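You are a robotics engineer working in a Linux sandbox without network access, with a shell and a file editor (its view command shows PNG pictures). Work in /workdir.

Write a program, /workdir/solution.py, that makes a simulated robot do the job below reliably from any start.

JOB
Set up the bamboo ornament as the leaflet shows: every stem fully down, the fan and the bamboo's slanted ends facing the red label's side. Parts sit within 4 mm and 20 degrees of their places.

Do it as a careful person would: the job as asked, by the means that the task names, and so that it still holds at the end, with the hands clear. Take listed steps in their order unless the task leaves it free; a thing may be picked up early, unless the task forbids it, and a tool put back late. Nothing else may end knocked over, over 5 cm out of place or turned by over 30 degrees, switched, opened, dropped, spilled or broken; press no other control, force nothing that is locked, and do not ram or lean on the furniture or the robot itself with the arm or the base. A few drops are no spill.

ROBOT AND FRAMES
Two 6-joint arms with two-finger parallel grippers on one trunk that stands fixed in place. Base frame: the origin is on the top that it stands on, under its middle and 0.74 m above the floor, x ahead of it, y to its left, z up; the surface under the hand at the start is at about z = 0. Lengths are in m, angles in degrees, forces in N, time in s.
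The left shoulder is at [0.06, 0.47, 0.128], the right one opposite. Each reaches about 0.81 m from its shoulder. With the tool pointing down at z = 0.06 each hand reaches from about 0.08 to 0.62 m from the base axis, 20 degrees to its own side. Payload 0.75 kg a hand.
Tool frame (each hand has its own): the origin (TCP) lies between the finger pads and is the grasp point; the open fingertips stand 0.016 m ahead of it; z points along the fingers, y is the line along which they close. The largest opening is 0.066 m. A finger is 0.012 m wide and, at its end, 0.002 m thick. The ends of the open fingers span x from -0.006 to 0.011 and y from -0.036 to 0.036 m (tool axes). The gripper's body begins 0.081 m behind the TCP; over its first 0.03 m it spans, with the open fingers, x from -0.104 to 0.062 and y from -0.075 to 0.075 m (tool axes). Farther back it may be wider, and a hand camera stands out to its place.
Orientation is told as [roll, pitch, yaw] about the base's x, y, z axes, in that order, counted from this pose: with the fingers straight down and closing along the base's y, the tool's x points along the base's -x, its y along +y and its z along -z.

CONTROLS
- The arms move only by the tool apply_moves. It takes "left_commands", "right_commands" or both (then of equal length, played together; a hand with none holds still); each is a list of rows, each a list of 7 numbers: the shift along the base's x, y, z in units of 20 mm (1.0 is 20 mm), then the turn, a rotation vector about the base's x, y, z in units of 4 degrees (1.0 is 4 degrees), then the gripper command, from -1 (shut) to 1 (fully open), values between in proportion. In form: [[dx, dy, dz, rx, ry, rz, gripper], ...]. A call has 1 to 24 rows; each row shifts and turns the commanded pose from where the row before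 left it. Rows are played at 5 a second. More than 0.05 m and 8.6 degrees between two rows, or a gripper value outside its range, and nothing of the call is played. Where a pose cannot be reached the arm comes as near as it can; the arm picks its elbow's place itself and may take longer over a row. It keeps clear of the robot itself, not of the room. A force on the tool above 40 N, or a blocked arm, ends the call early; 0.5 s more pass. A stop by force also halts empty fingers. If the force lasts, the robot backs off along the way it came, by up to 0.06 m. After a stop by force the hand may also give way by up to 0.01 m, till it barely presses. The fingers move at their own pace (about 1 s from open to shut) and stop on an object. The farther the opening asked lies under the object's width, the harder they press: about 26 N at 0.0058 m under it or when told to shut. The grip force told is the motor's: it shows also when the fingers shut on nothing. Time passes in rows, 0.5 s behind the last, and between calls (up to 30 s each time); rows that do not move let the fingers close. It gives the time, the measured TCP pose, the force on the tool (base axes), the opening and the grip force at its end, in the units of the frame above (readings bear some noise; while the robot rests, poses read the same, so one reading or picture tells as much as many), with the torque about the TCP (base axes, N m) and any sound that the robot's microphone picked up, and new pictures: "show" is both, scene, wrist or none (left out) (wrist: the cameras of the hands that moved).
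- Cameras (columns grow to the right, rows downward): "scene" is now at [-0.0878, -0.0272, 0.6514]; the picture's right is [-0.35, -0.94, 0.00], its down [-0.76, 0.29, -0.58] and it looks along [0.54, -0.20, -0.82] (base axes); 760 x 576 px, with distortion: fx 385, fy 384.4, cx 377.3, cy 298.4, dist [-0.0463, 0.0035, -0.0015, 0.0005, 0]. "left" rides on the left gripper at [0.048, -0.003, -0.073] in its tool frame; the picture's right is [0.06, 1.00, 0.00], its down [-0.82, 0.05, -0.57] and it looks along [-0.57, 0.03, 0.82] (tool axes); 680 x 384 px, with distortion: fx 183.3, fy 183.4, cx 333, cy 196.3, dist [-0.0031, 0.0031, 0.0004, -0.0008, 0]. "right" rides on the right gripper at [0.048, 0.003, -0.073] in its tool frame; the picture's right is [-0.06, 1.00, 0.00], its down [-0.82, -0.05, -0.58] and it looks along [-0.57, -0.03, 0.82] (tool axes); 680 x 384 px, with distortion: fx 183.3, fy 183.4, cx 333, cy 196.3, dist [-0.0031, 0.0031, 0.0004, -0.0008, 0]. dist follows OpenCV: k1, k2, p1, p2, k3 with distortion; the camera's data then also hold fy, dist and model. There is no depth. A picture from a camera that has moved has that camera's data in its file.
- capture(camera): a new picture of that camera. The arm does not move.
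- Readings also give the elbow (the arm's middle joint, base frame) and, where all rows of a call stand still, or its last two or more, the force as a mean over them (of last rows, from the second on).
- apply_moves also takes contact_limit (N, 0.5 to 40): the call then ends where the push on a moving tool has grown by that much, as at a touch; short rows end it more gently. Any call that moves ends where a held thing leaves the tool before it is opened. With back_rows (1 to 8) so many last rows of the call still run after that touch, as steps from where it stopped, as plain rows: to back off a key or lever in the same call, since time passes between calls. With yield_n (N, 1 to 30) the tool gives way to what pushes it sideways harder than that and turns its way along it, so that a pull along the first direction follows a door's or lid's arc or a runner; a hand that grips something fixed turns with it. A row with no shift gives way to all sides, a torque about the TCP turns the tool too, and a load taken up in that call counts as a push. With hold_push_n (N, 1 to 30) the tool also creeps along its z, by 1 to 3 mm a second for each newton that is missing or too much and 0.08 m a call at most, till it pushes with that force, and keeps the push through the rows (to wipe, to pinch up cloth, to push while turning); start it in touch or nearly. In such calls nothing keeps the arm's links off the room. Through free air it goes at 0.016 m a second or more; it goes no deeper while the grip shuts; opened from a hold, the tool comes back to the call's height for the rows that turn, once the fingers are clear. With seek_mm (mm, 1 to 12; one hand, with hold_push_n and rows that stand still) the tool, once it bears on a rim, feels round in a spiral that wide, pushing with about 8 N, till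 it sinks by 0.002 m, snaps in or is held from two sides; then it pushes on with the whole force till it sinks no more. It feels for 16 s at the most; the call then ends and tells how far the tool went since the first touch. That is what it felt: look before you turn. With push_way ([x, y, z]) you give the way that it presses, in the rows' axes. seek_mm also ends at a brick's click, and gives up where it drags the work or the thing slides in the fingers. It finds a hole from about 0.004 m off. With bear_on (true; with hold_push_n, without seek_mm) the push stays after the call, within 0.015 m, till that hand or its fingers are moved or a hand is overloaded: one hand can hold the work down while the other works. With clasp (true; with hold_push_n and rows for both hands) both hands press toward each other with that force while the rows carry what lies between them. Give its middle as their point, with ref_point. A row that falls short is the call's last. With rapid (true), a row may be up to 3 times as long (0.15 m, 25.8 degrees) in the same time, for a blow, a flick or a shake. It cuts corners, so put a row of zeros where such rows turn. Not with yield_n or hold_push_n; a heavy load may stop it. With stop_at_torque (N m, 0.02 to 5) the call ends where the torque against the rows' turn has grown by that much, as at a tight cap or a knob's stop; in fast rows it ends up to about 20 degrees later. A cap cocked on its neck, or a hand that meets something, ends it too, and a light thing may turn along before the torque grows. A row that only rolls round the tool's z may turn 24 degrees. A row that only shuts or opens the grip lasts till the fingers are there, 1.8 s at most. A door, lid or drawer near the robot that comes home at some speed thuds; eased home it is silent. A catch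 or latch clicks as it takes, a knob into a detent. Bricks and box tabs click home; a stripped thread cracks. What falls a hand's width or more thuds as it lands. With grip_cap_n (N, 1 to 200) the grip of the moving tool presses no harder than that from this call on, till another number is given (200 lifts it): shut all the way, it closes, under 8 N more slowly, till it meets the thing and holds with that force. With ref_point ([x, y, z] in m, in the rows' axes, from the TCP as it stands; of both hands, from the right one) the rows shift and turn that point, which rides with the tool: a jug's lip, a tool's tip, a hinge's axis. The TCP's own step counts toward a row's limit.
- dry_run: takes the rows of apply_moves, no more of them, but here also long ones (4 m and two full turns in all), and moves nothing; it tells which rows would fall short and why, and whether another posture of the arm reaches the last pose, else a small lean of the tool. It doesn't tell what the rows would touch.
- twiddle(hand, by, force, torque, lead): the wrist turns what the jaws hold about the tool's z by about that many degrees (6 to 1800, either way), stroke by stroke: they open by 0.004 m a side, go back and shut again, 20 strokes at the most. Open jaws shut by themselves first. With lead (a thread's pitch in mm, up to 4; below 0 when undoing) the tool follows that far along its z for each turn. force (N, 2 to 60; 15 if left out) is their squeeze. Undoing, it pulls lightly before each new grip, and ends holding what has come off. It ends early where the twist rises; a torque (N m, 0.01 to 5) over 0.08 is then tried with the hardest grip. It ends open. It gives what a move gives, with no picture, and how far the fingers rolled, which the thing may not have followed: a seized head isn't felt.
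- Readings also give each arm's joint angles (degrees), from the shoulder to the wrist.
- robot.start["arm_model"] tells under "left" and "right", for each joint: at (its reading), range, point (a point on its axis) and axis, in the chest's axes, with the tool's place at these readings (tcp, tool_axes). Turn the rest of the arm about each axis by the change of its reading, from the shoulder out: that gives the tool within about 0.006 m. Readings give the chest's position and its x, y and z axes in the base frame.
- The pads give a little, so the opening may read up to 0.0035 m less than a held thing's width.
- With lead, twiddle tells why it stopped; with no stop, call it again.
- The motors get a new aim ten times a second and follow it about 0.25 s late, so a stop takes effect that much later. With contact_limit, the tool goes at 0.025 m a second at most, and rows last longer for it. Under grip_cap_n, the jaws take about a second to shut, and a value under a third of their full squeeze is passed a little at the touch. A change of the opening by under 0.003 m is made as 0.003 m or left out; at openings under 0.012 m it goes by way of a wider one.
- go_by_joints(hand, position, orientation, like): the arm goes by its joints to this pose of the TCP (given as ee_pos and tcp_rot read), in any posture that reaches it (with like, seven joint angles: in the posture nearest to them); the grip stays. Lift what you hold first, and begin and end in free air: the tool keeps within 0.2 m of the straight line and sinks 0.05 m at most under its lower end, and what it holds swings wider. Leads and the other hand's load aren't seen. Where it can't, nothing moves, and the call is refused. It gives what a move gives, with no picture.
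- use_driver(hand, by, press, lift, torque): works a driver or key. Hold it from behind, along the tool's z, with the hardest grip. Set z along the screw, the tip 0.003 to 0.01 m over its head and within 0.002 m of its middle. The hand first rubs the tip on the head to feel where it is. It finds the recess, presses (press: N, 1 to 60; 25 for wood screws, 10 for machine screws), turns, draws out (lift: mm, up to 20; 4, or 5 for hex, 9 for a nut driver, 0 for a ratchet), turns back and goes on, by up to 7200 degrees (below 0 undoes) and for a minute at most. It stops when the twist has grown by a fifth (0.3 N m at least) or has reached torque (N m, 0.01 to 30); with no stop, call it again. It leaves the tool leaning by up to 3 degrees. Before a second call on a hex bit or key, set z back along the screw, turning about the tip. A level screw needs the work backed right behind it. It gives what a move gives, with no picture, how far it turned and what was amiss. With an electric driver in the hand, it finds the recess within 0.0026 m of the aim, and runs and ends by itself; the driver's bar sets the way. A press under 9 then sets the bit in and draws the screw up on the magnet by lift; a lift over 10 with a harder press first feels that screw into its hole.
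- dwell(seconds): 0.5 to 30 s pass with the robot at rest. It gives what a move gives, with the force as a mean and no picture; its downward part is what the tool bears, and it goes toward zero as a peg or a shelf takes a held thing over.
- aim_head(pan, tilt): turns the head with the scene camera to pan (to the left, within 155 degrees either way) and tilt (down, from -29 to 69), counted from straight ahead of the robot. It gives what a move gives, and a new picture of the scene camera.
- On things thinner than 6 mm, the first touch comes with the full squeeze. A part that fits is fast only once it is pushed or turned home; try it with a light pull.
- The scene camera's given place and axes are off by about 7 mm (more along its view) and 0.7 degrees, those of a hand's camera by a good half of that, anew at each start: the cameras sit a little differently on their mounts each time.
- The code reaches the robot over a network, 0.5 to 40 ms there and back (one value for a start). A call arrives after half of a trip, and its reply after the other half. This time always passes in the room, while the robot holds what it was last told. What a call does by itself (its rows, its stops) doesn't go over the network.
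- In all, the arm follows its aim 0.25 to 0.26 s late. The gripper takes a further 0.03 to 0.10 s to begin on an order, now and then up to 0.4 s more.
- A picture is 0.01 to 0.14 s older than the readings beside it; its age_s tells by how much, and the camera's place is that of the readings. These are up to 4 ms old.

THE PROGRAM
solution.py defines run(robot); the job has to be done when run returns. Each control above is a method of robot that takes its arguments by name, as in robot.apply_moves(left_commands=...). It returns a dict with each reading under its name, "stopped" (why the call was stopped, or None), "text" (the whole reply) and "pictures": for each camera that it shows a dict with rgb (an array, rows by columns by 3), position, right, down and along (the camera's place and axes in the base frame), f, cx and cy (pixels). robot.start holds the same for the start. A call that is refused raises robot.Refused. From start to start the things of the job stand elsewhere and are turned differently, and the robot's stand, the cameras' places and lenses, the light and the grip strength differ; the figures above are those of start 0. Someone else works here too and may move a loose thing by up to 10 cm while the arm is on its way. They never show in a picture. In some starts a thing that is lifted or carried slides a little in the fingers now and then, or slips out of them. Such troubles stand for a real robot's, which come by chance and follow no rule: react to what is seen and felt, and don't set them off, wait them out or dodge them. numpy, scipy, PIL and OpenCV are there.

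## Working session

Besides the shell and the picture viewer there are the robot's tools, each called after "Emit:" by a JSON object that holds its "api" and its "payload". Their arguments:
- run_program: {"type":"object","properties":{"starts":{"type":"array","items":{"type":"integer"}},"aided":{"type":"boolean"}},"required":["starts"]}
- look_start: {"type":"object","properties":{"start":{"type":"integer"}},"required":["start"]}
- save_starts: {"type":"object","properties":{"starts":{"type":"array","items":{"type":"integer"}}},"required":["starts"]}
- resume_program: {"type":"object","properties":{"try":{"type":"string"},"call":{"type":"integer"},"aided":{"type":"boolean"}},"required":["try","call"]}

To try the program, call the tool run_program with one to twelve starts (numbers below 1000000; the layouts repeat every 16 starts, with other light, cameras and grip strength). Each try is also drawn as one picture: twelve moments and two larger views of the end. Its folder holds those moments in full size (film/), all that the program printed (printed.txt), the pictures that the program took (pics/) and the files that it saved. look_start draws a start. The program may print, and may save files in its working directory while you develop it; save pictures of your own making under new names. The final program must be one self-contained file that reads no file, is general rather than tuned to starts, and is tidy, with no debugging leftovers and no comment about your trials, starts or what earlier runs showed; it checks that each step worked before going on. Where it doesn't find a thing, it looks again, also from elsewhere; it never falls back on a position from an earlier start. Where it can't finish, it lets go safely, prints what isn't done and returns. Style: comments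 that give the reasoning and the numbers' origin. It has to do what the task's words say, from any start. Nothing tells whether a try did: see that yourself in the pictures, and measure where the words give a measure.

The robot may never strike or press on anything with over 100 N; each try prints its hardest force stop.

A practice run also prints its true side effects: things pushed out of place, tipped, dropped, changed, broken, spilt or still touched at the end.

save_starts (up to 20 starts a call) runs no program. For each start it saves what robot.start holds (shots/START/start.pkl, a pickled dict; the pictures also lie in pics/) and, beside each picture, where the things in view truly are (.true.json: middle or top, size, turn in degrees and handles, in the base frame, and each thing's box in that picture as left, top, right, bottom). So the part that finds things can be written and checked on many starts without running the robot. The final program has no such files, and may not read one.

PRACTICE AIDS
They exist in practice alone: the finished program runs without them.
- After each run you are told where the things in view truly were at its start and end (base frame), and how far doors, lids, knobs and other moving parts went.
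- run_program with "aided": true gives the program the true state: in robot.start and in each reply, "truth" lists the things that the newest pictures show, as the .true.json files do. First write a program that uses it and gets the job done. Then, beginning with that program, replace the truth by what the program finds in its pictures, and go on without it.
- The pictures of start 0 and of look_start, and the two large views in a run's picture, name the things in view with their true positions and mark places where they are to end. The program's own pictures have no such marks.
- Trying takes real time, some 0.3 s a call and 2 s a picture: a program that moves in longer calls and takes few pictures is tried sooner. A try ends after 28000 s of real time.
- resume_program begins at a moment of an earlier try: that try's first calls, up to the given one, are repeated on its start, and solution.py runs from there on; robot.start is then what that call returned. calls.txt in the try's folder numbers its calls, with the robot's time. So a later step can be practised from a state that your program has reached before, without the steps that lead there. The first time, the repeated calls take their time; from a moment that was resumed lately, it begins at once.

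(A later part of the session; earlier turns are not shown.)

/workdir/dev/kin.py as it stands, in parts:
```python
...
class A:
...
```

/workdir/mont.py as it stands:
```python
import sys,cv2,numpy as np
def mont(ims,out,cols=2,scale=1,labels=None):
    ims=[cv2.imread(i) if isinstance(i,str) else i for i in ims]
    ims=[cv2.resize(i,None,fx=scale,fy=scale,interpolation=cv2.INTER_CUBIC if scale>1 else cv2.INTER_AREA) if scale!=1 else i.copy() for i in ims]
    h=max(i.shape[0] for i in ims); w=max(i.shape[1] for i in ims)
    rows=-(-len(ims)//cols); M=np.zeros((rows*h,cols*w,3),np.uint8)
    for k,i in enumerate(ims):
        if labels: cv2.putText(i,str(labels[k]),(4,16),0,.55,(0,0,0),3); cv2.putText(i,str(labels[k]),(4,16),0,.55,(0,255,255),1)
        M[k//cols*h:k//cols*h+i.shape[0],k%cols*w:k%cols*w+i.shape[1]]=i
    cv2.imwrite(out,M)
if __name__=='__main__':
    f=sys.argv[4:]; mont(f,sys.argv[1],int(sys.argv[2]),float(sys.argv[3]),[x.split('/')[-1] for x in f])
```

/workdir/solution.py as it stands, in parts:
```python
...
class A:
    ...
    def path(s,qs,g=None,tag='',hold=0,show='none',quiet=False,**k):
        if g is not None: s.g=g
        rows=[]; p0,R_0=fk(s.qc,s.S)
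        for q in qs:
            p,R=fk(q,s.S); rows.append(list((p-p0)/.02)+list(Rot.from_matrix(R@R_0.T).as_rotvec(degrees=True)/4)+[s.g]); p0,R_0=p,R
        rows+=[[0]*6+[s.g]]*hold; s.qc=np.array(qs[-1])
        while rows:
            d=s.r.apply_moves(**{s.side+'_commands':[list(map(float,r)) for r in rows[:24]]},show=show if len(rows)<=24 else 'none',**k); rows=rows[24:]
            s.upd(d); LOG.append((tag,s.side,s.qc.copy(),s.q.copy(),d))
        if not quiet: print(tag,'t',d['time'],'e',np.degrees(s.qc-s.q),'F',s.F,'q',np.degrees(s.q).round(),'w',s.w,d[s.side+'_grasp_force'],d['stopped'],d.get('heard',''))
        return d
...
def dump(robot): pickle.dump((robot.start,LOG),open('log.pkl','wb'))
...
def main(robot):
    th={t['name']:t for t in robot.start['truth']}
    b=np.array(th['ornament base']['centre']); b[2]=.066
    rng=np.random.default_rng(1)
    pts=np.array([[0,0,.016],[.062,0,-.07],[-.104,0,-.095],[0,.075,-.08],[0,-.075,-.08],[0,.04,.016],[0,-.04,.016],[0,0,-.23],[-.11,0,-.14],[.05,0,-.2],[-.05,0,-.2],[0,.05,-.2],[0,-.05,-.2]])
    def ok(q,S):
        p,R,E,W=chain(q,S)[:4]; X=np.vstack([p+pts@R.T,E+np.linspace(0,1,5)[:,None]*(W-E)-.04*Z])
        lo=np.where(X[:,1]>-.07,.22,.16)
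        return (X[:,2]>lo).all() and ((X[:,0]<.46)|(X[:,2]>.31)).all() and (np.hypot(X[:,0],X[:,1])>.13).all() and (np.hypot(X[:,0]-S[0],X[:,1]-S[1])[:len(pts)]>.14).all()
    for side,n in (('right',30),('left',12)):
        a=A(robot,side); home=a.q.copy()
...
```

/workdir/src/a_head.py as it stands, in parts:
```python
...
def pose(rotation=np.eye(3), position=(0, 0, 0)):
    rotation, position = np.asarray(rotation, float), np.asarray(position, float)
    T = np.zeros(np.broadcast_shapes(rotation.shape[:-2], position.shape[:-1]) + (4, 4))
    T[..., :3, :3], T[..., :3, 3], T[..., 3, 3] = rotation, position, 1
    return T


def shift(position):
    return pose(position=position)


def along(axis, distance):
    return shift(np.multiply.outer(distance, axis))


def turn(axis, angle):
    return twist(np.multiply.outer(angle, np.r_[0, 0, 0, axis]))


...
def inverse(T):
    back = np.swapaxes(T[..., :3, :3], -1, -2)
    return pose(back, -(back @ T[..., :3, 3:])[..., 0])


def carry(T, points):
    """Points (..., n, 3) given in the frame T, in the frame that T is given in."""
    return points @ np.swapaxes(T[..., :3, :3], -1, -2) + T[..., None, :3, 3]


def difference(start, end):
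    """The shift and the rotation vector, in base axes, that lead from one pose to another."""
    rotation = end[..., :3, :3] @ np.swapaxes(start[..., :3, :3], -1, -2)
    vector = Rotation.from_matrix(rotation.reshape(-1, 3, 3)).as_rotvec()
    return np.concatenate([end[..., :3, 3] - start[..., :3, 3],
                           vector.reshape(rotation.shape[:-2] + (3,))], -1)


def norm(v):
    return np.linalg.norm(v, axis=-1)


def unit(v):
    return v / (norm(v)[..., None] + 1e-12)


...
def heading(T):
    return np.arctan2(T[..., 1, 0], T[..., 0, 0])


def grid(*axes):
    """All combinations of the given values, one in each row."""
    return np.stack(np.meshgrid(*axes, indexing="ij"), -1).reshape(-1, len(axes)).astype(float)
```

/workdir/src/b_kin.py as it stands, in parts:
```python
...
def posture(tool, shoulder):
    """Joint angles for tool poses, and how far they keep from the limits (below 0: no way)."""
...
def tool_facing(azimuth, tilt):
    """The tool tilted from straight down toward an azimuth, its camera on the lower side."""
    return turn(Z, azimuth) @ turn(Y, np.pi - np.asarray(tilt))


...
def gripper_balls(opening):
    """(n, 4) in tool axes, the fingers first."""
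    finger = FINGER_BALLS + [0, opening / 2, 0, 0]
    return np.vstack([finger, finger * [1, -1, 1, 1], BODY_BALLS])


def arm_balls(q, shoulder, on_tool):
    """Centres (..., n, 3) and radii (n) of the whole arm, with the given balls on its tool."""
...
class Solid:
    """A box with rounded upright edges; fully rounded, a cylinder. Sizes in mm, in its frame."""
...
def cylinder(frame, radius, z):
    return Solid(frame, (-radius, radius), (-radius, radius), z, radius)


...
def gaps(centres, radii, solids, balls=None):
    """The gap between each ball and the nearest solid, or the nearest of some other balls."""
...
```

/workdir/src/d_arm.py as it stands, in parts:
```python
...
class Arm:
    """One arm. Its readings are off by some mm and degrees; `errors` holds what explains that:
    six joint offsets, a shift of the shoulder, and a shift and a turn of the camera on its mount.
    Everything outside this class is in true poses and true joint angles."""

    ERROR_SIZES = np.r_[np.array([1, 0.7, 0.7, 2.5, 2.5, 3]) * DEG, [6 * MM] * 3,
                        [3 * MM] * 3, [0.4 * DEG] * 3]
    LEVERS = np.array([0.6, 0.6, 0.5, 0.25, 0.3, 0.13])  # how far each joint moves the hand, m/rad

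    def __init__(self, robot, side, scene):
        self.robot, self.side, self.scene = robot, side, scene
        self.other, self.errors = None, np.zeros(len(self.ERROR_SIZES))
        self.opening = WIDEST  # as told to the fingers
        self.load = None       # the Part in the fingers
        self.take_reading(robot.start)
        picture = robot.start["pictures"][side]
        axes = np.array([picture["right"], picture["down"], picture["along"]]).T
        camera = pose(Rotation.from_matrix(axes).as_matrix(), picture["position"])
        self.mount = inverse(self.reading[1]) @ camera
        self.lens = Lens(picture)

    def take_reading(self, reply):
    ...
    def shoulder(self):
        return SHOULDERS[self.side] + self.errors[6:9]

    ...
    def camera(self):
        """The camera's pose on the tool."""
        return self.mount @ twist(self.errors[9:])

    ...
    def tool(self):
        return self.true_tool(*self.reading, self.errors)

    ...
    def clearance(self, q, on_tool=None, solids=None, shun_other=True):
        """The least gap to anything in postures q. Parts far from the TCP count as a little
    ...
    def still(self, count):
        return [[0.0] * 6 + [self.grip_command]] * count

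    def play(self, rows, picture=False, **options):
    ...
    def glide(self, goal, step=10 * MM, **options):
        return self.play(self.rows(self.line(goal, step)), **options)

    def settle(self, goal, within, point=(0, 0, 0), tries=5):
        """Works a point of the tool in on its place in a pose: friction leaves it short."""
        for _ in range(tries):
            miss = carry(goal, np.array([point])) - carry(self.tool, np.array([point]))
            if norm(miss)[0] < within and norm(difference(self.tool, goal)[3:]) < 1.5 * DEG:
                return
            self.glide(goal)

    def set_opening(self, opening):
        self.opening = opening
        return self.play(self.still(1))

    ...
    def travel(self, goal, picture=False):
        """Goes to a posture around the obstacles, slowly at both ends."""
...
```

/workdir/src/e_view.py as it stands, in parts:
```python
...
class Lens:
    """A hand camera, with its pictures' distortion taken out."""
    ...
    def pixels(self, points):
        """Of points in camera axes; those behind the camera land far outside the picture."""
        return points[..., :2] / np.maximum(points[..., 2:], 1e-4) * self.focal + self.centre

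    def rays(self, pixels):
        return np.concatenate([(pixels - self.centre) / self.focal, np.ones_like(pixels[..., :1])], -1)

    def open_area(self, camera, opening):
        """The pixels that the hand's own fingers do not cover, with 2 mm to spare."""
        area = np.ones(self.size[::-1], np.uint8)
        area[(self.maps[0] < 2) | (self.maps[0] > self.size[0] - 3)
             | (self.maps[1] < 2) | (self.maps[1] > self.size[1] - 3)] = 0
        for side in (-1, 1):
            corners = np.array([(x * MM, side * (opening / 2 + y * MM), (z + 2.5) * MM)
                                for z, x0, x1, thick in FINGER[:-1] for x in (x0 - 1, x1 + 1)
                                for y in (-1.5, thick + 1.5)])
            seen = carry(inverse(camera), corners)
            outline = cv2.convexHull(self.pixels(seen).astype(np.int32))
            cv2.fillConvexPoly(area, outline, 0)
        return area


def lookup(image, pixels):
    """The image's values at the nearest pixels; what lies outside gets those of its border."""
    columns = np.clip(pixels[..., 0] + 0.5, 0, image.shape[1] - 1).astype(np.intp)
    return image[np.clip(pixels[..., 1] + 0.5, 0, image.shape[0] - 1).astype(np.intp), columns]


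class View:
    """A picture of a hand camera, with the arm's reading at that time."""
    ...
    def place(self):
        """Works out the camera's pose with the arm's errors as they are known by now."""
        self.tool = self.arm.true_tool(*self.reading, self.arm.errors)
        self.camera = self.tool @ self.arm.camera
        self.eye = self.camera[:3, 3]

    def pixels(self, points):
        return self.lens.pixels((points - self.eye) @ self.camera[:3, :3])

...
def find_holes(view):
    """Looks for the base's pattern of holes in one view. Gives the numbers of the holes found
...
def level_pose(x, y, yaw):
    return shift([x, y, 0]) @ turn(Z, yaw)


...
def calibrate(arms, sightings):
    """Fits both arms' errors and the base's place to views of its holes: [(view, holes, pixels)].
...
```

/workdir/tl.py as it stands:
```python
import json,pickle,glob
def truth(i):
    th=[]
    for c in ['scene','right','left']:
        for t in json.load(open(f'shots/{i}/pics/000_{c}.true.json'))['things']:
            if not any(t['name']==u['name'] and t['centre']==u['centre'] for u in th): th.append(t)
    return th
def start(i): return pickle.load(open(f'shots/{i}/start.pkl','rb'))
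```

View /workdir/v/m.png

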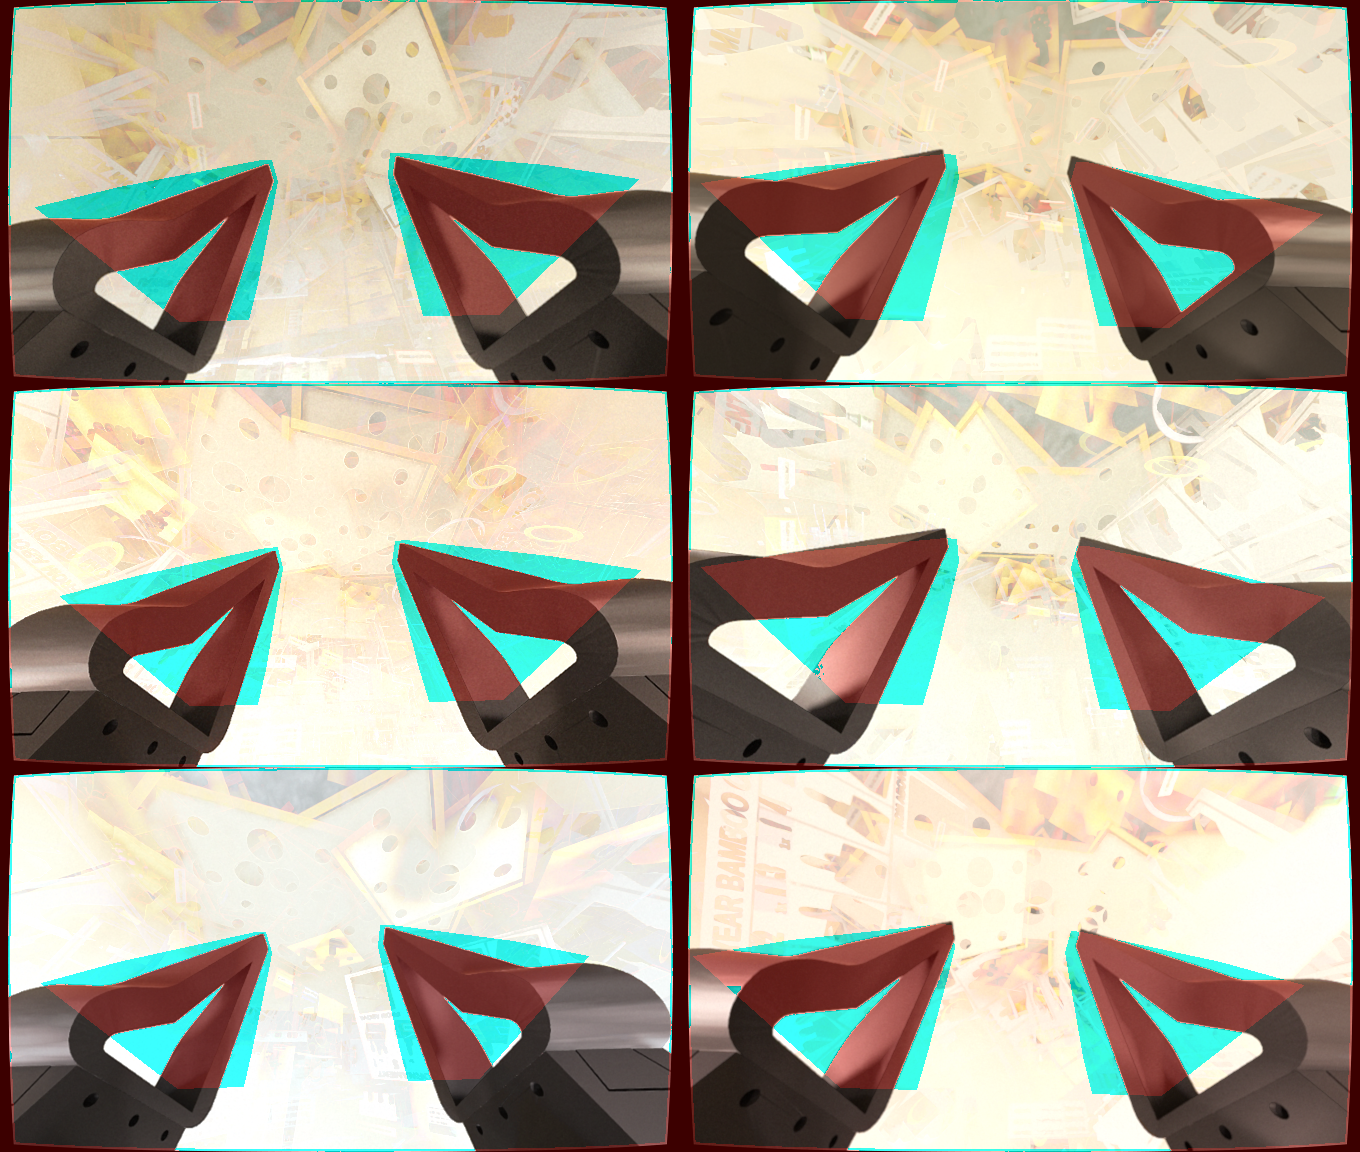

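```bash
cd /workdir; cat > t2.py <<'E'
import pickle,sys,time,types
exec(''.join(open(f'src/{f}.py').read() for f in ['a_head','b_kin','c_parts','d_arm','e_view']))
np.set_printoptions(precision=2,suppress=True,linewidth=200)
from mont import mont
TIPS=MM*np.array([(7.5,-33.5,16),(7.5,33.5,16)])
def fingertips(arm,views):
    grey=np.max([v.rgb for v in views],0).mean(2).astype(np.float32)
    found=[]
    for side,guess in zip((-1,1),arm.lens.pixels(carry(inverse(arm.camera),TIPS))):
        patch=cv2.resize(cv2.getRectSubPix(grey,(61,61),tuple(guess)),None,fx=4,fy=4)
        dark=(patch<np.mean(np.percentile(patch,[3,60]))).astype(np.uint8)
        outline=max(cv2.findContours(dark,cv2.RETR_EXTERNAL,cv2.CHAIN_APPROX_NONE)[0],key=cv2.contourArea)[:,0]
        found.append(guess+(outline[np.argmax(outline@[-side,-1])]+.5)/4-30.5)
    return np.array(found)
for r in ['006_start8','006_start3','006_start10']:
  for sb in (6,.01):
    Arm.ERROR_SIZES[6:8]=sb*MM
    st,L=pickle.load(open(f'runs/{r}/log.pkl','rb'))
    rob=types.SimpleNamespace(start=st)
    arms=[Arm(rob,s,None) for s in('right','left')]; A={a.side:a for a in arms}
    S=[];V=[]; t0=time.time()
    for t,s,qc,q,d in L:
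        if t=='cal' and s in d['pictures']:
            A[s].take_reading(d); v=View(A[s],d); h=find_holes(v); V.append(v)
            if h: S.append((v,*h))
    b,m=calibrate(arms,S); print(r,sb,len(S),b[:2,3]*1000,heading(b)/DEG,np.median(m[:28]),np.median(m[30:]))
    for a in arms:
        f=fingertips(a,[v for v in V if v.arm is a][:6]); rays=a.lens.rays(f)@a.camera[:3,:3].T; P=a.camera[:3,3]+rays*(.016-a.camera[2,3])/rays[:,2:]
        print('  ',a.side,a.errors[:6]/DEG,a.errors[6:12]/MM,a.errors[12:]/DEG,'tips',P[:,:2].ravel()/MM)
E
python3 t2.py
```

```text
006_start8 6 41 [ 217.29 -171.53] 127.10697305346098 0.3969274302191768 0.38291072671996323
   right [ 0.25  0.36 -0.18 -1.28 -0.26  1.06] [-1.9  -1.32  0.35  0.39  0.02 -0.3 ] [-0.12 -0.11 -0.08] tips [  7.14 -33.53   7.96  33.89]
   left [ 0.63 -0.26  0.01 -2.57 -0.7   2.13] [1.9  1.32 2.34 4.58 3.71 0.71] [-0.27  0.19  0.11] tips [  7.73 -32.9    8.51  33.05]
006_start8 0.01 41 [ 218.04 -169.74] 127.34942459637514 0.4000163660678895 0.3812717667045857
   right [ 0.47  0.34 -0.17 -1.28 -0.25  1.03] [-0.   -0.    0.25  0.37  0.07 -0.37] [-0.12 -0.11 -0.08] tips [  7.   -33.57   7.95  34.01]
   left [ 0.93 -0.67  0.27 -2.55 -0.53  2.16] [ 0.    0.   -0.54  4.61  3.98 -0.08] [-0.29  0.17  0.1 ] tips [  7.84 -33.38   8.4   33.34]
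006_start3 6 40 [ 214.35 -179.36] -23.722606124136693 0.3419291381489513 0.37794169150369133
   right [-0.35 -0.   -0.3   0.52  1.55 -4.93] [ 2.58  0.94  0.13 -2.42 -0.86 -1.83] [ 0.12 -0.09 -0.1 ] tips [  7.69 -32.84   8.41  33.69]
   left [-0.88 -0.09  0.05  2.45 -1.25 -1.64] [-2.58 -0.94  0.31  2.32  5.02  4.67] [-0.23 -0.17 -0.19] tips [  7.57 -33.43   8.08  33.4 ]
006_start3 0.01 40 [ 213.25 -180.87] -24.044067610750304 0.3382503944446242 0.3746000056840445
   right [-0.63  0.03 -0.32  0.53  1.53 -4.9 ] [ 0.    0.    0.23 -2.39 -0.87 -1.78] [ 0.11 -0.09 -0.11] tips [  7.53 -32.74   8.4   33.69]
   left [-1.25  0.15 -0.07  2.44 -1.39 -1.68] [-0.   -0.    1.93  2.28  5.01  5.11] [-0.21 -0.17 -0.19] tips [  7.69 -33.41   8.07  33.28]
006_start10 6 37 [ 224.31 -179.29] -87.13288035083401 0.3867007632039168 0.3212689150015271
   right [-1.3  -0.2  -0.28  3.34  2.88 -1.56] [ 2.88 -1.83  1.27  4.84 -2.28 -3.81] [-0.3   0.37  0.15] tips [  8.72 -32.53   8.44  33.47]
   left [-0.19 -0.09 -0.15 -0.4  -0.62  0.59] [-2.88  1.83  0.27 -3.39  2.69  0.79] [0.   0.15 0.18] tips [  8.09 -33.87   8.23  32.7 ]
006_start10 0.01 37 [ 223.56 -178.84] -87.5275203507629 0.3818227120635702 0.3344484181917905
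   right [-1.73 -0.23 -0.27  3.33  2.89 -1.6 ] [ 0.   -0.    1.19  4.81 -2.29 -3.85] [-0.3   0.38  0.15] tips [  8.72 -32.53   8.44  33.47]
   left [-0.42 -0.57  0.15 -0.42 -0.4   0.74] [-0.    0.   -3.53 -3.18  3.26 -0.58] [-0.03  0.12  0.16] tips [  7.93 -34.28   7.86  33.47]
```

```bash
cd /workdir/src
python3 - <<'E'
s=open('d_arm.py').read()
s=s.replace("* DEG, [6 * MM] * 3,","* DEG, MM, MM, 3 * MM,")
s=s.replace("        self.lens = Lens(picture)\n","        self.lens = Lens(picture)\n")
open('d_arm.py','w').write(s)
s=open('e_view.py').read()
s=s.replace("""            seen = carry(inverse(camera), corners)
            outline = cv2.convexHull(self.pixels(seen).astype(np.int32))
            cv2.fillConvexPoly(area, outline, 0)
""","""            finger = self.pixels(carry(inverse(camera), corners))
            # Its carriage, too near the lens to project, fills the picture's lower corner.
            border, root = (side > 0) * self.size[0], finger[finger[:, 1].argmax(), 0]
            carriage = [(border, 0.44 * self.size[1]), (border, self.size[1]), (root, self.size[1])]
            cv2.fillConvexPoly(area, cv2.convexHull(np.vstack([finger, carriage]).astype(np.int32)), 0)
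""")
open('e_view.py','w').write(s)
E
cat > f_scene.py <<'E'
# ---------------------------------------------------------------- what stands on the table

class Part:
    def __init__(self, kind, frame):
        self.kind, self.frame = kind, frame
        self.holder = None  # the Arm that has it; then `grip` is its frame in the tool's
        self.grip = None
        self.hole = None    # the number of the base's hole that it stands in

    def balls_in(self, frame):
        balls = self.kind.balls()
        return np.c_[carry(frame, balls[:, :3]), balls[:, 3]]

    def point(self, height):
        """A point of its axis, so many mm over its foot."""
        return self.frame[:3, 3] + np.multiply.outer(np.multiply(height, MM), self.frame[:3, 2])


ORIGIN = np.eye(4)
TABLE = Solid(ORIGIN, (-1000, 1500), (-1500, 1500), (-200, 0))
# The robot's own mast and arm bases, and the neighbouring work place with its leads, boxes and
# chart, which is simply kept out of. It starts 0.15 m to the robot's left at the nearest.
FIXED = [cylinder(ORIGIN, 58, (0, 60)), cylinder(shift([-0.01, 0, 0]), 45, (0, 300)),
         Solid(ORIGIN, (-160, 20), (-70, 70), (300, 750))]
for _shoulder in SHOULDERS.values():
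    FIXED += [cylinder(shift(_shoulder * [1, 1, 0]), 112, (0, 22)),
              cylinder(shift(_shoulder * [1, 1, 0]), 72, (0, 160))]
NEIGHBOUR = [Solid(ORIGIN, (150, 410), (185, 900), (0, 16)),
             Solid(ORIGIN, (390, 800), (150, 900), (0, 105)),
             Solid(ORIGIN, (500, 800), (270, 900), (0, 330))]
# Till the table has been looked over, all of it counts as covered with things as high as the
# tall bamboo, and its far side as high as the leaflet.
UNSEEN = [Solid(ORIGIN, (-50, 800), (-750, 200), (0, 195)),
          Solid(ORIGIN, (470, 800), (-550, 150), (0, 270))]


class Scene:
    def __init__(self):
        self.rng = np.random.default_rng(0)
        self.base = None     # its pose
        self.parts = []
        self.stands = []     # solids
        self.leaflet = None  # its pose
        self.unseen = True

    def base_solid(self):
        return Solid(self.base, (-BASE_HALF, BASE_HALF), (-BASE_HALF, BASE_HALF), (0, RIM_TOP))

    def solids(self, without=None, table=True):
        found = FIXED + NEIGHBOUR + self.stands + [TABLE] * table + UNSEEN * self.unseen
        if self.base is not None:
            found.append(self.base_solid())
        if self.leaflet is not None:
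            found += leaflet_solids(self.leaflet)
        for part in self.parts:
            if part is not without and not part.holder:
                found += part.kind.solids(part.frame)
        return found

    def seat(self, hole):
        """The frame of a part that stands fully down in a hole."""
        return self.base @ shift([*HOLES[hole], HOLE_FLOOR * MM])


# The leaflet's frame lies in the middle of its lower edge, its face toward -y.
LEAFLET_HALF, LEAFLET_SLOPE, LEAFLET_LEAN = 210, 300, 28 * DEG


def leaflet_solids(frame):
    return [Solid(frame @ turn(X, -LEAFLET_LEAN), (-LEAFLET_HALF, LEAFLET_HALF), (0, 40),
                  (0, LEAFLET_SLOPE)),
            Solid(frame, (-LEAFLET_HALF, LEAFLET_HALF), (60, 195), (0, 110))]


E
cat > h_plan.py <<'E'
# ---------------------------------------------------------------- where to look from

def outlooks(arm, targets, distances, rng):
    """Postures, clear of everything, from which the arm's camera has one of the targets in the
    open upper part of its picture. Gives them with the camera's poses."""
    count = len(targets)
    roll = rng.uniform(-np.pi, np.pi, count) * (rng.random(count) < 0.5)
    tools = (tool_facing(rng.uniform(-np.pi, np.pi, count), rng.uniform(0, 85 * DEG, count))
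             @ turn(Z, roll))
    cameras = tools @ arm.camera
    pixels = rng.uniform([0.2, 0.16], [0.8, 0.33], (count, 2)) * arm.lens.size
    rays = unit((cameras[:, :3, :3] @ arm.lens.rays(pixels)[..., None])[..., 0])
    tools[:, :3, 3] = targets - rays * rng.uniform(*distances, (count, 1)) - cameras[:, :3, 3]
    q, room = posture(tools, arm.shoulder)
    good = np.flatnonzero(room > 2 * DEG)[:400]
    good = good[arm.clearance(q[good]) > 16 * MM]
    return q[good], tools[good] @ arm.camera


def in_picture(arm, cameras, points):
    area = arm.lens.open_area(arm.camera, arm.width)
    return lookup(area, arm.lens.pixels(carry(inverse(cameras), points))) > 0


def unhidden(eyes, points, solids, balls=None):
    """Whether nothing lies between each eye (..., 3) and each point (n, 3)."""
    toward = eyes[..., None, :] - points
    length = norm(toward)[..., None]
    steps = np.minimum(np.r_[4, 8, 13:60:7, 62:250:12] * MM, length - 25 * MM)
    probes = points[:, None] + steps[..., None] * (toward / length)[..., None, :]
    return gaps(probes, 0.0, solids, balls).min(-1) > 0


# ---------------------------------------------------------------- how to hold a part

AZIMUTHS = np.arange(0, 360, 10) * DEG


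class Grasps:
    """The ways to hold a kind of part. Each has a height on its axis, a tilt (0: from the top,
    180: from the foot) and a depth (how far the TCP goes past the axis), and comes in all
    AZIMUTHS round the axis. `tools` are the tool's poses in the part's frame."""

    def __init__(self, kind):
        if kind.stem == kind.head:
            heights = np.r_[kind.length - 30:15:-15]
        else:
            heights = np.r_[np.linspace(kind.neck + 13, kind.length - 14,
                                        1 + (kind.length - kind.neck - 20) // 12), 12:kind.neck - 8:11]
        ways = grid(heights, np.r_[0:91:10, 110:181:35], [-8, 0])
        self.height, self.tilt, self.depth = ways.T
        on_head = self.height > kind.neck
        self.width = 2 * MM * np.where(on_head, kind.depth or kind.head, kind.stem)
        self.tools = (along(Z, self.height[:, None] * MM)
                      @ tool_facing(AZIMUTHS, self.tilt[:, None] * DEG)
                      @ along(Z, self.depth[:, None] * MM))
        self.opening = min(WIDEST, 2 * (kind.depth or kind.head) * MM + 22 * MM)
        stem, head = kind.solids(ORIGIN)
        self.usable = np.zeros(self.tools.shape[:2], bool)
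        for n, tools in enumerate(self.tools):
            tools = tools if kind.depth else tools[:1]
            shut, apart = gripper_balls(self.width[n] + 3 * MM), gripper_balls(self.opening)
            coming = tools[:, None] @ along(Z, np.array([0, -15, -30, -45]) * MM)
            self.usable[n] = (
                (gaps(carry(tools, shut[:, :3]), shut[:, 3], [stem, head]).min(-1) > 0)
                & (gaps(carry(coming, apart[:, :3]), apart[:, 3], [stem, head]).min((1, 2)) > 5 * MM))


E
cat > ../dev/util.py <<'E'

# ======== development helpers
import pickle, time, os
np.set_printoptions(precision=1,suppress=True,linewidth=200)
LOGF=None
def log(*a):
    global LOGF
    if LOGF is None: LOGF=open('log.txt','w')
    print(*a,file=LOGF,flush=True)
KINDS={'short bamboo':SHORT,'middle bamboo':MIDDLE,'tall bamboo':TALL,'pine sprig':PINE,'berry sprig':BERRY,'plum blossom sprig':PLUM,'gold fan':FAN,'purple kale rosette':KALE}
def truth_frame(t,off=np.zeros(3)):
    k=KINDS[t['name']]; R=turn(Z,t.get('yaw',0)*DEG)@turn(X,t.get('tilt',0)*DEG*(t.get('tilt',0)>30))
    return shift(np.array(t['centre'])+off)@R@along(Z,-k.length*MM/2)
def dv(T0,T1): return difference(T0,T1)/([MM]*3+[DEG]*3)
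E
cd ..; cat > t3.py <<'E'
import pickle,sys,time,types
exec(''.join(open(f'src/{f}.py').read() for f in ['a_head','b_kin','c_parts','d_arm','e_view','f_scene','h_plan']))
for k in [SHORT,TALL,PINE,BERRY,FAN,KALE]:
    t=time.time(); g=Grasps(k); print(k.name,g.tools.shape,g.usable.sum(),time.time()-t)
    for h in np.unique(g.height): print('   ',h,[int(t) for t,u in zip(g.tilt[(g.height==h)&(g.depth==0)],g.usable[(g.height==h)&(g.depth==0)]) if u.any()])
E
python3 t3.py
```

```text
short bamboo (156, 36, 4, 4) 4536 0.09102320671081543
    20.0 [50, 60, 70, 80, 90, 110, 145, 180]
    35.0 [40, 50, 60, 70, 80, 90, 110, 145, 180]
    50.0 [40, 50, 60, 70, 80, 90, 110, 145, 180]
    65.0 [0, 10, 20, 30, 40, 50, 60, 70, 80, 90, 110, 145, 180]
    80.0 [0, 10, 20, 30, 40, 50, 60, 70, 80, 90, 110]
    95.0 [0, 10, 20, 30, 40, 50, 60, 70, 80, 90, 110]
tall bamboo (260, 36, 4, 4) 5976 0.11395573616027832
    20.0 [60, 70, 80, 90, 110, 145, 180]
    35.0 [60, 70, 80, 90, 110, 145, 180]
    50.0 [60, 70, 80, 90, 110, 145, 180]
    65.0 [60, 70, 80, 90, 110, 145, 180]
    80.0 [50, 60, 70, 80, 90, 110]
    95.0 [40, 50, 60, 70, 80, 90, 110]
    110.0 [40, 50, 60, 70, 80, 90, 110]
    125.0 [0, 10, 20, 30, 40, 50, 60, 70, 80, 90, 110]
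    140.0 [0, 10, 20, 30, 40, 50, 60, 70, 80, 90, 110]
    155.0 [0, 10, 20, 30, 40, 50, 60, 70, 80, 90, 110]
pine sprig (234, 36, 4, 4) 6048 0.11724162101745605
    12.0 [60, 70, 80, 90, 110, 145, 180]
    23.0 [50, 60, 70, 80, 90, 110, 145, 180]
    34.0 [60, 70, 80, 90, 110, 145, 180]
    45.0 [80, 90, 110, 145]
    73.0 [0, 10, 20, 30, 40, 50, 60, 70, 80, 90, 110]
    83.25 [0, 10, 20, 30, 40, 50, 60, 70, 80, 90, 110]
    93.5 [0, 10, 20, 30, 40, 50, 60, 70, 80, 90, 110]
    103.75 [0, 10, 20, 30, 40, 50, 60, 70, 80, 90, 110]
    114.0 [0, 10, 20, 30, 40, 50, 60, 70, 80, 90, 110]
berry sprig (208, 36, 4, 4) 5328 0.09502053260803223
    12.0 [50, 60, 70, 80, 90, 110, 145, 180]
    23.0 [50, 60, 70, 80, 90, 110, 145, 180]
    34.0 [60, 70, 80, 90, 110, 145, 180]
    45.0 [80, 90, 110, 145]
    73.0 [0, 10, 20, 30, 40, 50, 60, 70, 80, 90, 110]
    83.0 [0, 10, 20, 30, 40, 50, 60, 70, 80, 90, 110]
    93.0 [0, 10, 20, 30, 40, 50, 60, 70, 80, 90, 110]
    103.0 [0, 10, 20, 30, 40, 50, 60, 70, 80, 90, 110]
gold fan (156, 36, 4, 4) 1552 0.4757993221282959
    12.0 [50, 60, 70, 80, 90, 110, 145, 180]
    23.0 [0, 40, 50, 60, 70, 80, 90, 110, 145, 180]
    34.0 [0, 10, 20, 30, 40, 50, 60, 70, 80, 90, 110, 145, 180]
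    45.0 [0, 10, 20, 30, 40, 50, 60, 70, 80, 90, 110, 145, 180]
    68.0 [0, 10, 20, 30, 40, 50, 60, 70, 80, 90, 110, 145, 180]
    76.0 [0, 10, 20, 30, 40, 50, 60, 70, 80, 90, 110]
kale rosette (104, 36, 4, 4) 2124 0.05505084991455078
    12.0 [60, 70, 80, 90, 110, 145, 180]
    23.0 [70, 80, 90, 110, 145, 180]
    34.0 [90, 110, 145]
    63.0 [0, 10, 20, 30, 40, 50, 60, 70, 80, 90, 110, 145, 180]
```

```bash
cd /workdir/src
cat >> h_plan.py <<'E'
GRASPS = {}
BACK_OFF = 45 * MM   # the fingers come and go along their own axis from this far
HOVER = (BASE_TOP - HOLE_FLOOR + 12) * MM   # over its seat, a part waits 12 mm above the hole
LET_GO = 16 * MM     # it may be let go this far above its seat: it slides down the rest


def grasps_of(kind):
    if kind not in GRASPS:
        GRASPS[kind] = Grasps(kind)
    return GRASPS[kind]


def ease(arm, stages, solids, shun_other=False):
    """Rates short straight moves that belong together. A stage is (tool poses, opening).
    Gives a cost for each move, infinite where it cannot be made."""
    q, room = posture(np.array([tools for tools, _ in stages]), arm.shoulder)
    swing = np.abs(q - q[0]).max((0, 2))
    room = room.min(0)
    gap = np.where((room > 0) & (swing < 55 * DEG), AMPLE, -1.0)
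    for postures, (_, opening) in zip(q, stages):
        opening = np.broadcast_to(opening, gap.shape)
        for width in np.unique(opening):
            alive = np.flatnonzero((gap > 0) & (opening == width))
            for some in np.array_split(alive, len(alive) // 600 + 1):
                gap[some] = np.minimum(gap[some], arm.clearance(
                    postures[some], gripper_balls(width), solids, shun_other))
    cost = (6 * np.exp(-gap / (5 * MM)) + 1.5 * np.exp(-room.clip(0) / (7 * DEG))
            + (swing / (35 * DEG)) ** 2)
    return np.where(gap > 1 * MM, cost, np.inf)


def backed_off(tools, share=1.0):
    return tools @ along(Z, -share * BACK_OFF)


def placing_ease(arm, hole, tools, width, opening, part):
    """For grasps (tool poses in the frame of the part in its seat)."""
    seat = arm.scene.seat(hole)
    deep = seat @ along(Z, LET_GO) @ tools
    return ease(arm, [(deep, opening), (seat @ along(Z, HOVER) @ tools, width),
                      (backed_off(deep, 0.5), opening), (backed_off(deep), opening)],
                arm.scene.solids(part))


def way_out(part):
    """The shift that frees a part: up its axis out of a hole, else straight up."""
    upright = part.frame[2, 2] > 0.9
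    if part.hole is not None:
        return HOVER * Z
    return (part.frame[:3, 2] if upright and part.frame[2, 3] > 3 * MM else Z) * 42 * MM


def picking_ease(arm, part, tools, width, opening):
    tools = part.frame @ tools
    # The fingertips may come close to the table: it lies a little lower for this.
    solids = arm.scene.solids(part, table=False) + [Solid(ORIGIN, (-1000, 1500), (-1500, 1500), (-200, -4))]
    cost = ease(arm, [(tools, opening), (backed_off(tools, 0.5), opening), (backed_off(tools), opening),
                      (shift(way_out(part)) @ tools, width)], solids)
    lowest = carry(tools, gripper_balls(WIDEST)[:4, :3])[..., 2].min(-1)
    return np.where(lowest > 2.5 * MM, cost, np.inf)


def rate(grasps, function, wanted=True):
    """Applies a rating to the usable grasps; gives a table (way, azimuth)."""
    costs = np.full(grasps.usable.shape, np.inf)
    chosen = np.nonzero(grasps.usable & wanted)
    if len(chosen[0]):
        costs[chosen] = function(grasps.tools[chosen], grasps.width[chosen[0]])
    return costs


E
cat > ../dev/e4.py <<'E'
VIEWS=[]
def park(arm):
    s=np.sign(arm.shoulder[1]); q=posture(shift([.27,s*.47,.36])@tool_facing(0,0),arm.shoulder)[0]
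    if np.abs(q-arm.q).max()>6*DEG: arm.travel(q)
def snap(arm,reply,tag):
    v=View(arm,reply); VIEWS.append(dict(tag=tag,side=arm.side,reading=v.reading,opening=v.opening,rgb=v.rgb,truth=reply.get('truth'),t=reply['time'])); return v
def survey(arms,scene):
    cells=grid(np.arange(.05,.62,.04),np.arange(-.6,.2,.04),[.02]); count=np.zeros(len(cells)); S=[]; V=[]; rng=scene.rng
    for arm,n in zip(arms,(10,7)):
        park(arm.other); been=[]
        for k in range(n):
            tg=cells[rng.integers(len(cells),size=3000)]
            if scene.base is not None: tg[::2]=scene.base[:3,3]+BASE_TOP*MM*Z
            q,cams=outlooks(arm,tg,(.2,.45),rng)
            eye=cams[:,None,:3,3]; d=norm(eye-cells)
            seen=in_picture(arm,cams,cells)*np.minimum(1,(.33/d)**2)*((eye-cells)[...,2]/d>.5)
            gain=(seen/(1+count)**2).sum(1)
            if scene.base is not None:
                m=carry(scene.base,HOLE_MOUTHS); w=cams[:,:3,3]-m.mean(0)
                gain*=.1+(in_picture(arm,cams,m).mean(1)>.85)*(unit(w)[:,2]>.6)*np.minimum(1,(.27/norm(w))**2)
            if been: gain*=np.minimum(cdist(q,np.array(been)).min(1),1.6)
            gain/=1+.3*norm((q-arm.q)*arm.LEVERS)
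            b=gain.argmax(); v=snap(arm,arm.travel(q[b],True),'survey'); been.append(q[b]); count+=seen[b]; V.append(v)
            h=find_holes(v); log(arm.side,k,len(q),q[b]/DEG,h and len(h[0]),(arm.q-q[b])/DEG)
            if h:
                S.append((v,*h)); scene.base,m=calibrate(arms,S)
    for v in V: v.place()
    S=[(v,*h) for v in V for h in [find_holes(v)] if h]; scene.base,m=calibrate(arms,S); log('cal',m.round(2).tolist(),scene.base[:2,3]/MM,heading(scene.base)/DEG)
    for a in arms: log(a.side,a.errors[:6]/DEG,a.errors[6:12]/MM,a.errors[12:]/DEG)
    return V
def truths():
    th={}
    for v in VIEWS:
        for t in v['truth'] or []:
            n=t['name']
            if n=='pine sprig':
                k=[k for k in th if k.startswith('pine') and norm(np.subtract(th[k]['centre'],t['centre']))<.02]
                n=k[0] if k else f'pine{len(th)}'
            th[n]=t
    return th
def scene_from_truth(scene):
    th=truths(); off=scene.base[:3,3]-np.array(th['ornament base']['centre'])*[1,1,0]; scene.off=off
    scene.parts=[Part(KINDS[t['name']],truth_frame(t,off)) for t in th.values() if t['name'] in KINDS]
    for n,t in th.items():
        if 'stand' in n:
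            a,b=np.array(t['size'][:2])*500; scene.stands.append(Solid(shift(np.array(t['centre'])*[1,1,0]+off)@turn(Z,t['yaw']*DEG),(-a,a),(-b,b),(0,28)))
        if 'leaflet' in n: scene.leaflet=shift(np.array(t['centre'])*[1,1,0]+off)@turn(Z,t['yaw']*DEG)@along(Y,-.0965)
    if 'bamboo stand' not in th:
        p={p.kind:p for p in scene.parts}; x=unit(p[MIDDLE].point(0)-p[TALL].point(0))
        scene.stands.append(Solid(shift(p[SHORT].point(0)*[1,1,0])@turn(Z,np.arctan2(x[1],x[0])),(-83,83),(-100,28),(0,28)))
    scene.unseen=False; log('truth',list(th),off/MM)
def closeup(arm,part,n,dist=(.1,.18),tag='close',heights=None):
    scene=arm.scene; dirs=[]
    pts=part.point(np.linspace(25 if heights is None else heights[0],part.kind.length if heights is None else heights[1],5))
    for k in range(n):
        q,cams=outlooks(arm,np.tile(pts.mean(0),(4000,1)),dist,scene.rng)
        if not len(q): return
        w=unit(cams[:,:3,3]-pts.mean(0))
        vis=(in_picture(arm,cams,pts)&unhidden(cams[:,:3,3],pts,scene.solids(part),arm.other.balls() if not part.holder else arm_balls(arm.other.q,arm.other.shoulder,gripper_balls(arm.other.width)))).mean(1)
        gain=vis**2*(.3+norm(np.cross(w,part.frame[:3,2])))
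        for d in dirs: gain*=np.minimum(norm(w-d),.8)
        b=gain.argmax(); dirs.append(w[b])
        try: snap(arm,arm.travel(q[b],True),f'{tag} {part.kind.name}')
        except Trouble as e: log('closeup',e)
def tr(reply,part,scene):
    c=[t for t in reply.get('truth') or [] if KINDS.get(t['name']) is part.kind]
    if not c: return None
    f=part.frame if not part.holder else part.holder.tool@part.grip
    t=min(c,key=lambda t:norm(t['centre']+scene.off-f[:3,3]))
    return (t['centre']+scene.off-carry(f,np.array([[0,0,part.kind.length*MM/2]]))[0])/MM,t['yaw'],t['tilt'],t['foot_top_z']
def plan(arms,part,hole,maxtilt=91,mintilt=0):
    g=grasps_of(part.kind); best=None
    for arm in arms:
        pl=rate(g,lambda T,w:placing_ease(arm,hole,T,w,g.opening,part),((g.tilt<maxtilt)&(g.tilt>=mintilt)&(g.height>40))[:,None])
        pk=rate(g,lambda T,w:picking_ease(arm,part,T,w,g.opening),np.isfinite(pl).any(1)[:,None])
        c=pk+np.minimum(pl if part.kind.faced else np.inf,pl.min(1)[:,None]+3*part.kind.faced)+(g.tilt/60+(g.depth<0)*.5+(g.height<part.kind.neck)*(part.kind.stem!=part.kind.head))[:,None]
        w,a=np.unravel_index(c.argmin(),c.shape); a2=a if part.kind.faced and pl[w,a]<pl[w].min()+3 else pl[w].argmin()
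        log(' plan',arm.side,part.kind.name,np.isfinite(pl).sum(),np.isfinite(pk).sum(),'cost',c[w,a].round(2),pk[w,a].round(2),pl[w,a2].round(2),'h',g.height[w],'tilt',g.tilt[w],'deep',g.depth[w],a*10,a2*10)
        if np.isfinite(c[w,a]) and (best is None or c[w,a]<best[0]): best=c[w,a],arm,w,a,a2
    return best
def setup(robot):
    scene=Scene(); arms=[Arm(robot,s,scene) for s in('right','left')]; arms[0].other,arms[1].other=arms[1],arms[0]
    return scene,arms
def do(robot,scene,arms,part,hole,offset=(0,0,0)):
    b=plan(arms,part,hole)
    if not b: return
    _,arm,w,a,a2=b; g=grasps_of(part.kind); park(arm.other); T=part.frame@g.tools[w,a]
    arm.opening=g.opening
    r=arm.travel(posture(backed_off(T),arm.shoulder)[0],True); snap(arm,r,'pre '+part.kind.name); log(' pre',dv(arm.tool,backed_off(T)),tr(r,part,scene))
    arm.glide(backed_off(T,.35)); log('  ',dv(arm.tool,backed_off(T,.35))); arm.glide(T); log('  ',dv(arm.tool,T)); arm.settle(T,1.5*MM); log('  ',dv(arm.tool,T))
    r=arm.set_opening(0.); r=arm.play(arm.still(2),True); snap(arm,r,'grip '+part.kind.name); log(' grip',arm.width,r[arm.side+'_grasp_force'],arm.force,dv(arm.tool,T),tr(r,part,scene))
    out=way_out(part); part.grip=inverse(arm.tool)@part.frame; part.grip[1,3]=0; part.holder=arm; arm.load=part
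    r=arm.glide(shift(out)@arm.tool,picture=True); snap(arm,r,'lift '+part.kind.name); log(' lift',r['stopped'],arm.width,arm.force,tr(r,part,scene))
    seat=shift(offset)@scene.seat(hole)@turn(Z,AZIMUTHS[a2]-AZIMUTHS[a]); at=lambda up:seat@along(Z,up)@inverse(part.grip)
    r=arm.travel(posture(at(HOVER+.005),arm.shoulder)[0],True); snap(arm,r,'hover '+part.kind.name); log(' hover',dv(arm.tool,at(HOVER+.005)),tr(r,part,scene))
    part.frame=arm.tool@part.grip; closeup(arm.other,part,1,(.13,.3),'watch',(0,45)); park(arm.other)
    foot=part.grip[:3,3]
    for up in (12,8,5,3):
        r=arm.glide(at(.04+up*MM)); log('  foot',up,(carry(arm.tool,foot[None])[0]-seat[:3,3])/MM-[0,0,40],arm.force)
    r=arm.play(arm.still(1),True); snap(arm,r,'over '+part.kind.name); log(' over',tr(r,part,scene))
    r=arm.play(arm.still(4),True,hold_push_n=4,seek_mm=6,push_way=[0,0,-1]); snap(arm,r,'seek '+part.kind.name)
    log(' seek',r['time'],r['stopped'],(carry(arm.tool,foot[None])[0]-seat[:3,3])/MM-[0,0,40],arm.force,tr(r,part,scene)); log('    ',[l for l in r['text'].split('\n') if not l.startswith(('left','right','chest','head','time'))][:3],[k for k in r if not k.startswith(('left','right'))])
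    arm.opening=g.opening; r=arm.play(arm.still(1)); part.holder=arm.load=None; part.frame=scene.seat(hole); part.hole=hole
    r=arm.glide(backed_off(arm.tool),picture=True); snap(arm,r,'after '+part.kind.name)
    log(' after',r['time'],tr(r,part,scene),r.get('heard'),[(t['centre'],t['yaw']) for t in r['truth'] if t['name']=='ornament base'])
def run(robot):
    scene,arms=setup(robot)
    try:
        survey(arms,scene); scene_from_truth(scene); park(arms[1])
        for hole,kind in enumerate(ORDER):
            part=[p for p in scene.parts if p.kind is kind and p.hole is None][0]; log('=====',kind.name,time.process_time())
            try: do(robot,scene,arms,part,hole)
            except Trouble as e:
                log('TROUBLE',e)
                if part.holder: break
    finally:
        pickle.dump(dict(views=VIEWS,errors={a.side:a.errors for a in arms},start=robot.start,base=scene.base),open('views.pkl','wb'))
E
cd ..; cat > build.sh <<'E'
#!/bin/bash
# build.sh extra files...
cd /workdir; cat src/[a-z]_*.py "$@" > solution.py
E
chmod +x build.sh; ./build.sh dev/util.py dev/e4.py
cat > fake.py <<'E'
# kinematic stand-in for the robot, to catch plain bugs before a real try
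import pickle,numpy as np,copy
from scipy.spatial.transform import Rotation as Rot
from tl import truth,start
class Fake:
    class Refused(Exception): pass
    def __init__(s,i,S):
        s.S=S; s.start=start(i); s.th=truth(i); s.start['truth']=s.th; s.t=0; s.d=dict(s.start); s.n=0
        s.T={a:S.pose(Rot.from_euler('xyz',s.d[a+'_tcp_rot'],degrees=True).as_matrix()@np.diag([-1,1,-1]),s.d[a+'_ee_pos']) for a in('left','right')}
    def apply_moves(s,left_commands=None,right_commands=None,**k):
        S=s.S; s.n+=1
        for a,rows in(('left',left_commands),('right',right_commands)):
            if not rows: continue
            assert len(rows)<=24
            for r in rows:
                r=np.array(r); assert np.linalg.norm(r[:3])<2.5 and np.linalg.norm(r[3:6])<2.15,r
                T=s.T[a]; s.T[a]=S.pose(Rot.from_rotvec(r[3:6]*4,degrees=True).as_matrix()@T[:3,:3],T[:3,3]+r[:3]*.02); s.t+=.2
            T=s.T[a]; q=np.degrees(S.posture(T,S.SHOULDERS[a])[0])*([-1,1,1,-1,1,-1] if a=='left' else 1)
            s.d[a+'_ee_pos']=T[:3,3].tolist(); s.d[a+'_tcp_rot']=Rot.from_matrix(T[:3,:3]@np.diag([-1,1,-1])).as_euler('xyz',degrees=True).tolist(); s.d[a+'_joint angles']=np.insert(q,2,0).tolist(); s.d[a+'_gripper_width']=.033*(r[6]+1)
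        s.t+=.5; s.d['time']=round(s.t,1); return dict(s.d)
E
cat > t4.py <<'E'
import solution as S,fake,os,numpy as np
r=fake.Fake(0,S); os.chdir('v')
b=[t for t in r.th if t['name']=='ornament base'][0]
S.find_holes=lambda v:(np.arange(9),v.pixels(S.carry(S.level_pose(*b['centre'][:2],b['yaw']*S.DEG),S.HOLE_MOUTHS))) if v.pixels(np.array(b['centre']))[1]<200 and 0<v.pixels(np.array(b['centre']))[0]<680 and v.pixels(np.array(b['centre']))[1]>0 else None
S.run(r); print(r.n,r.t)
E
time python3 t4.py; cut -c1-200 v/log.txt | grep -v '^   ' | head -90
```

```text
Traceback (most recent call last):
  File "/workdir/t4.py", line 5, in <module>
    S.run(r); print(r.n,r.t)
    ~~~~~^^^
  File "/workdir/solution.py", line 975, in run
    survey(arms,scene); scene_from_truth(scene); park(arms[1])
    ~~~~~~^^^^^^^^^^^^
  File "/workdir/solution.py", line 889, in survey
    b=gain.argmax(); v=snap(arm,arm.travel(q[b],True),'survey'); been.append(q[b]); count+=seen[b]; V.append(v)
ValueError: attempt to get argmax of an empty sequence

real	0m1.141s
user	0m1.145s
sys	0m0.156s
cut: v/log.txt: No such file or directory
```

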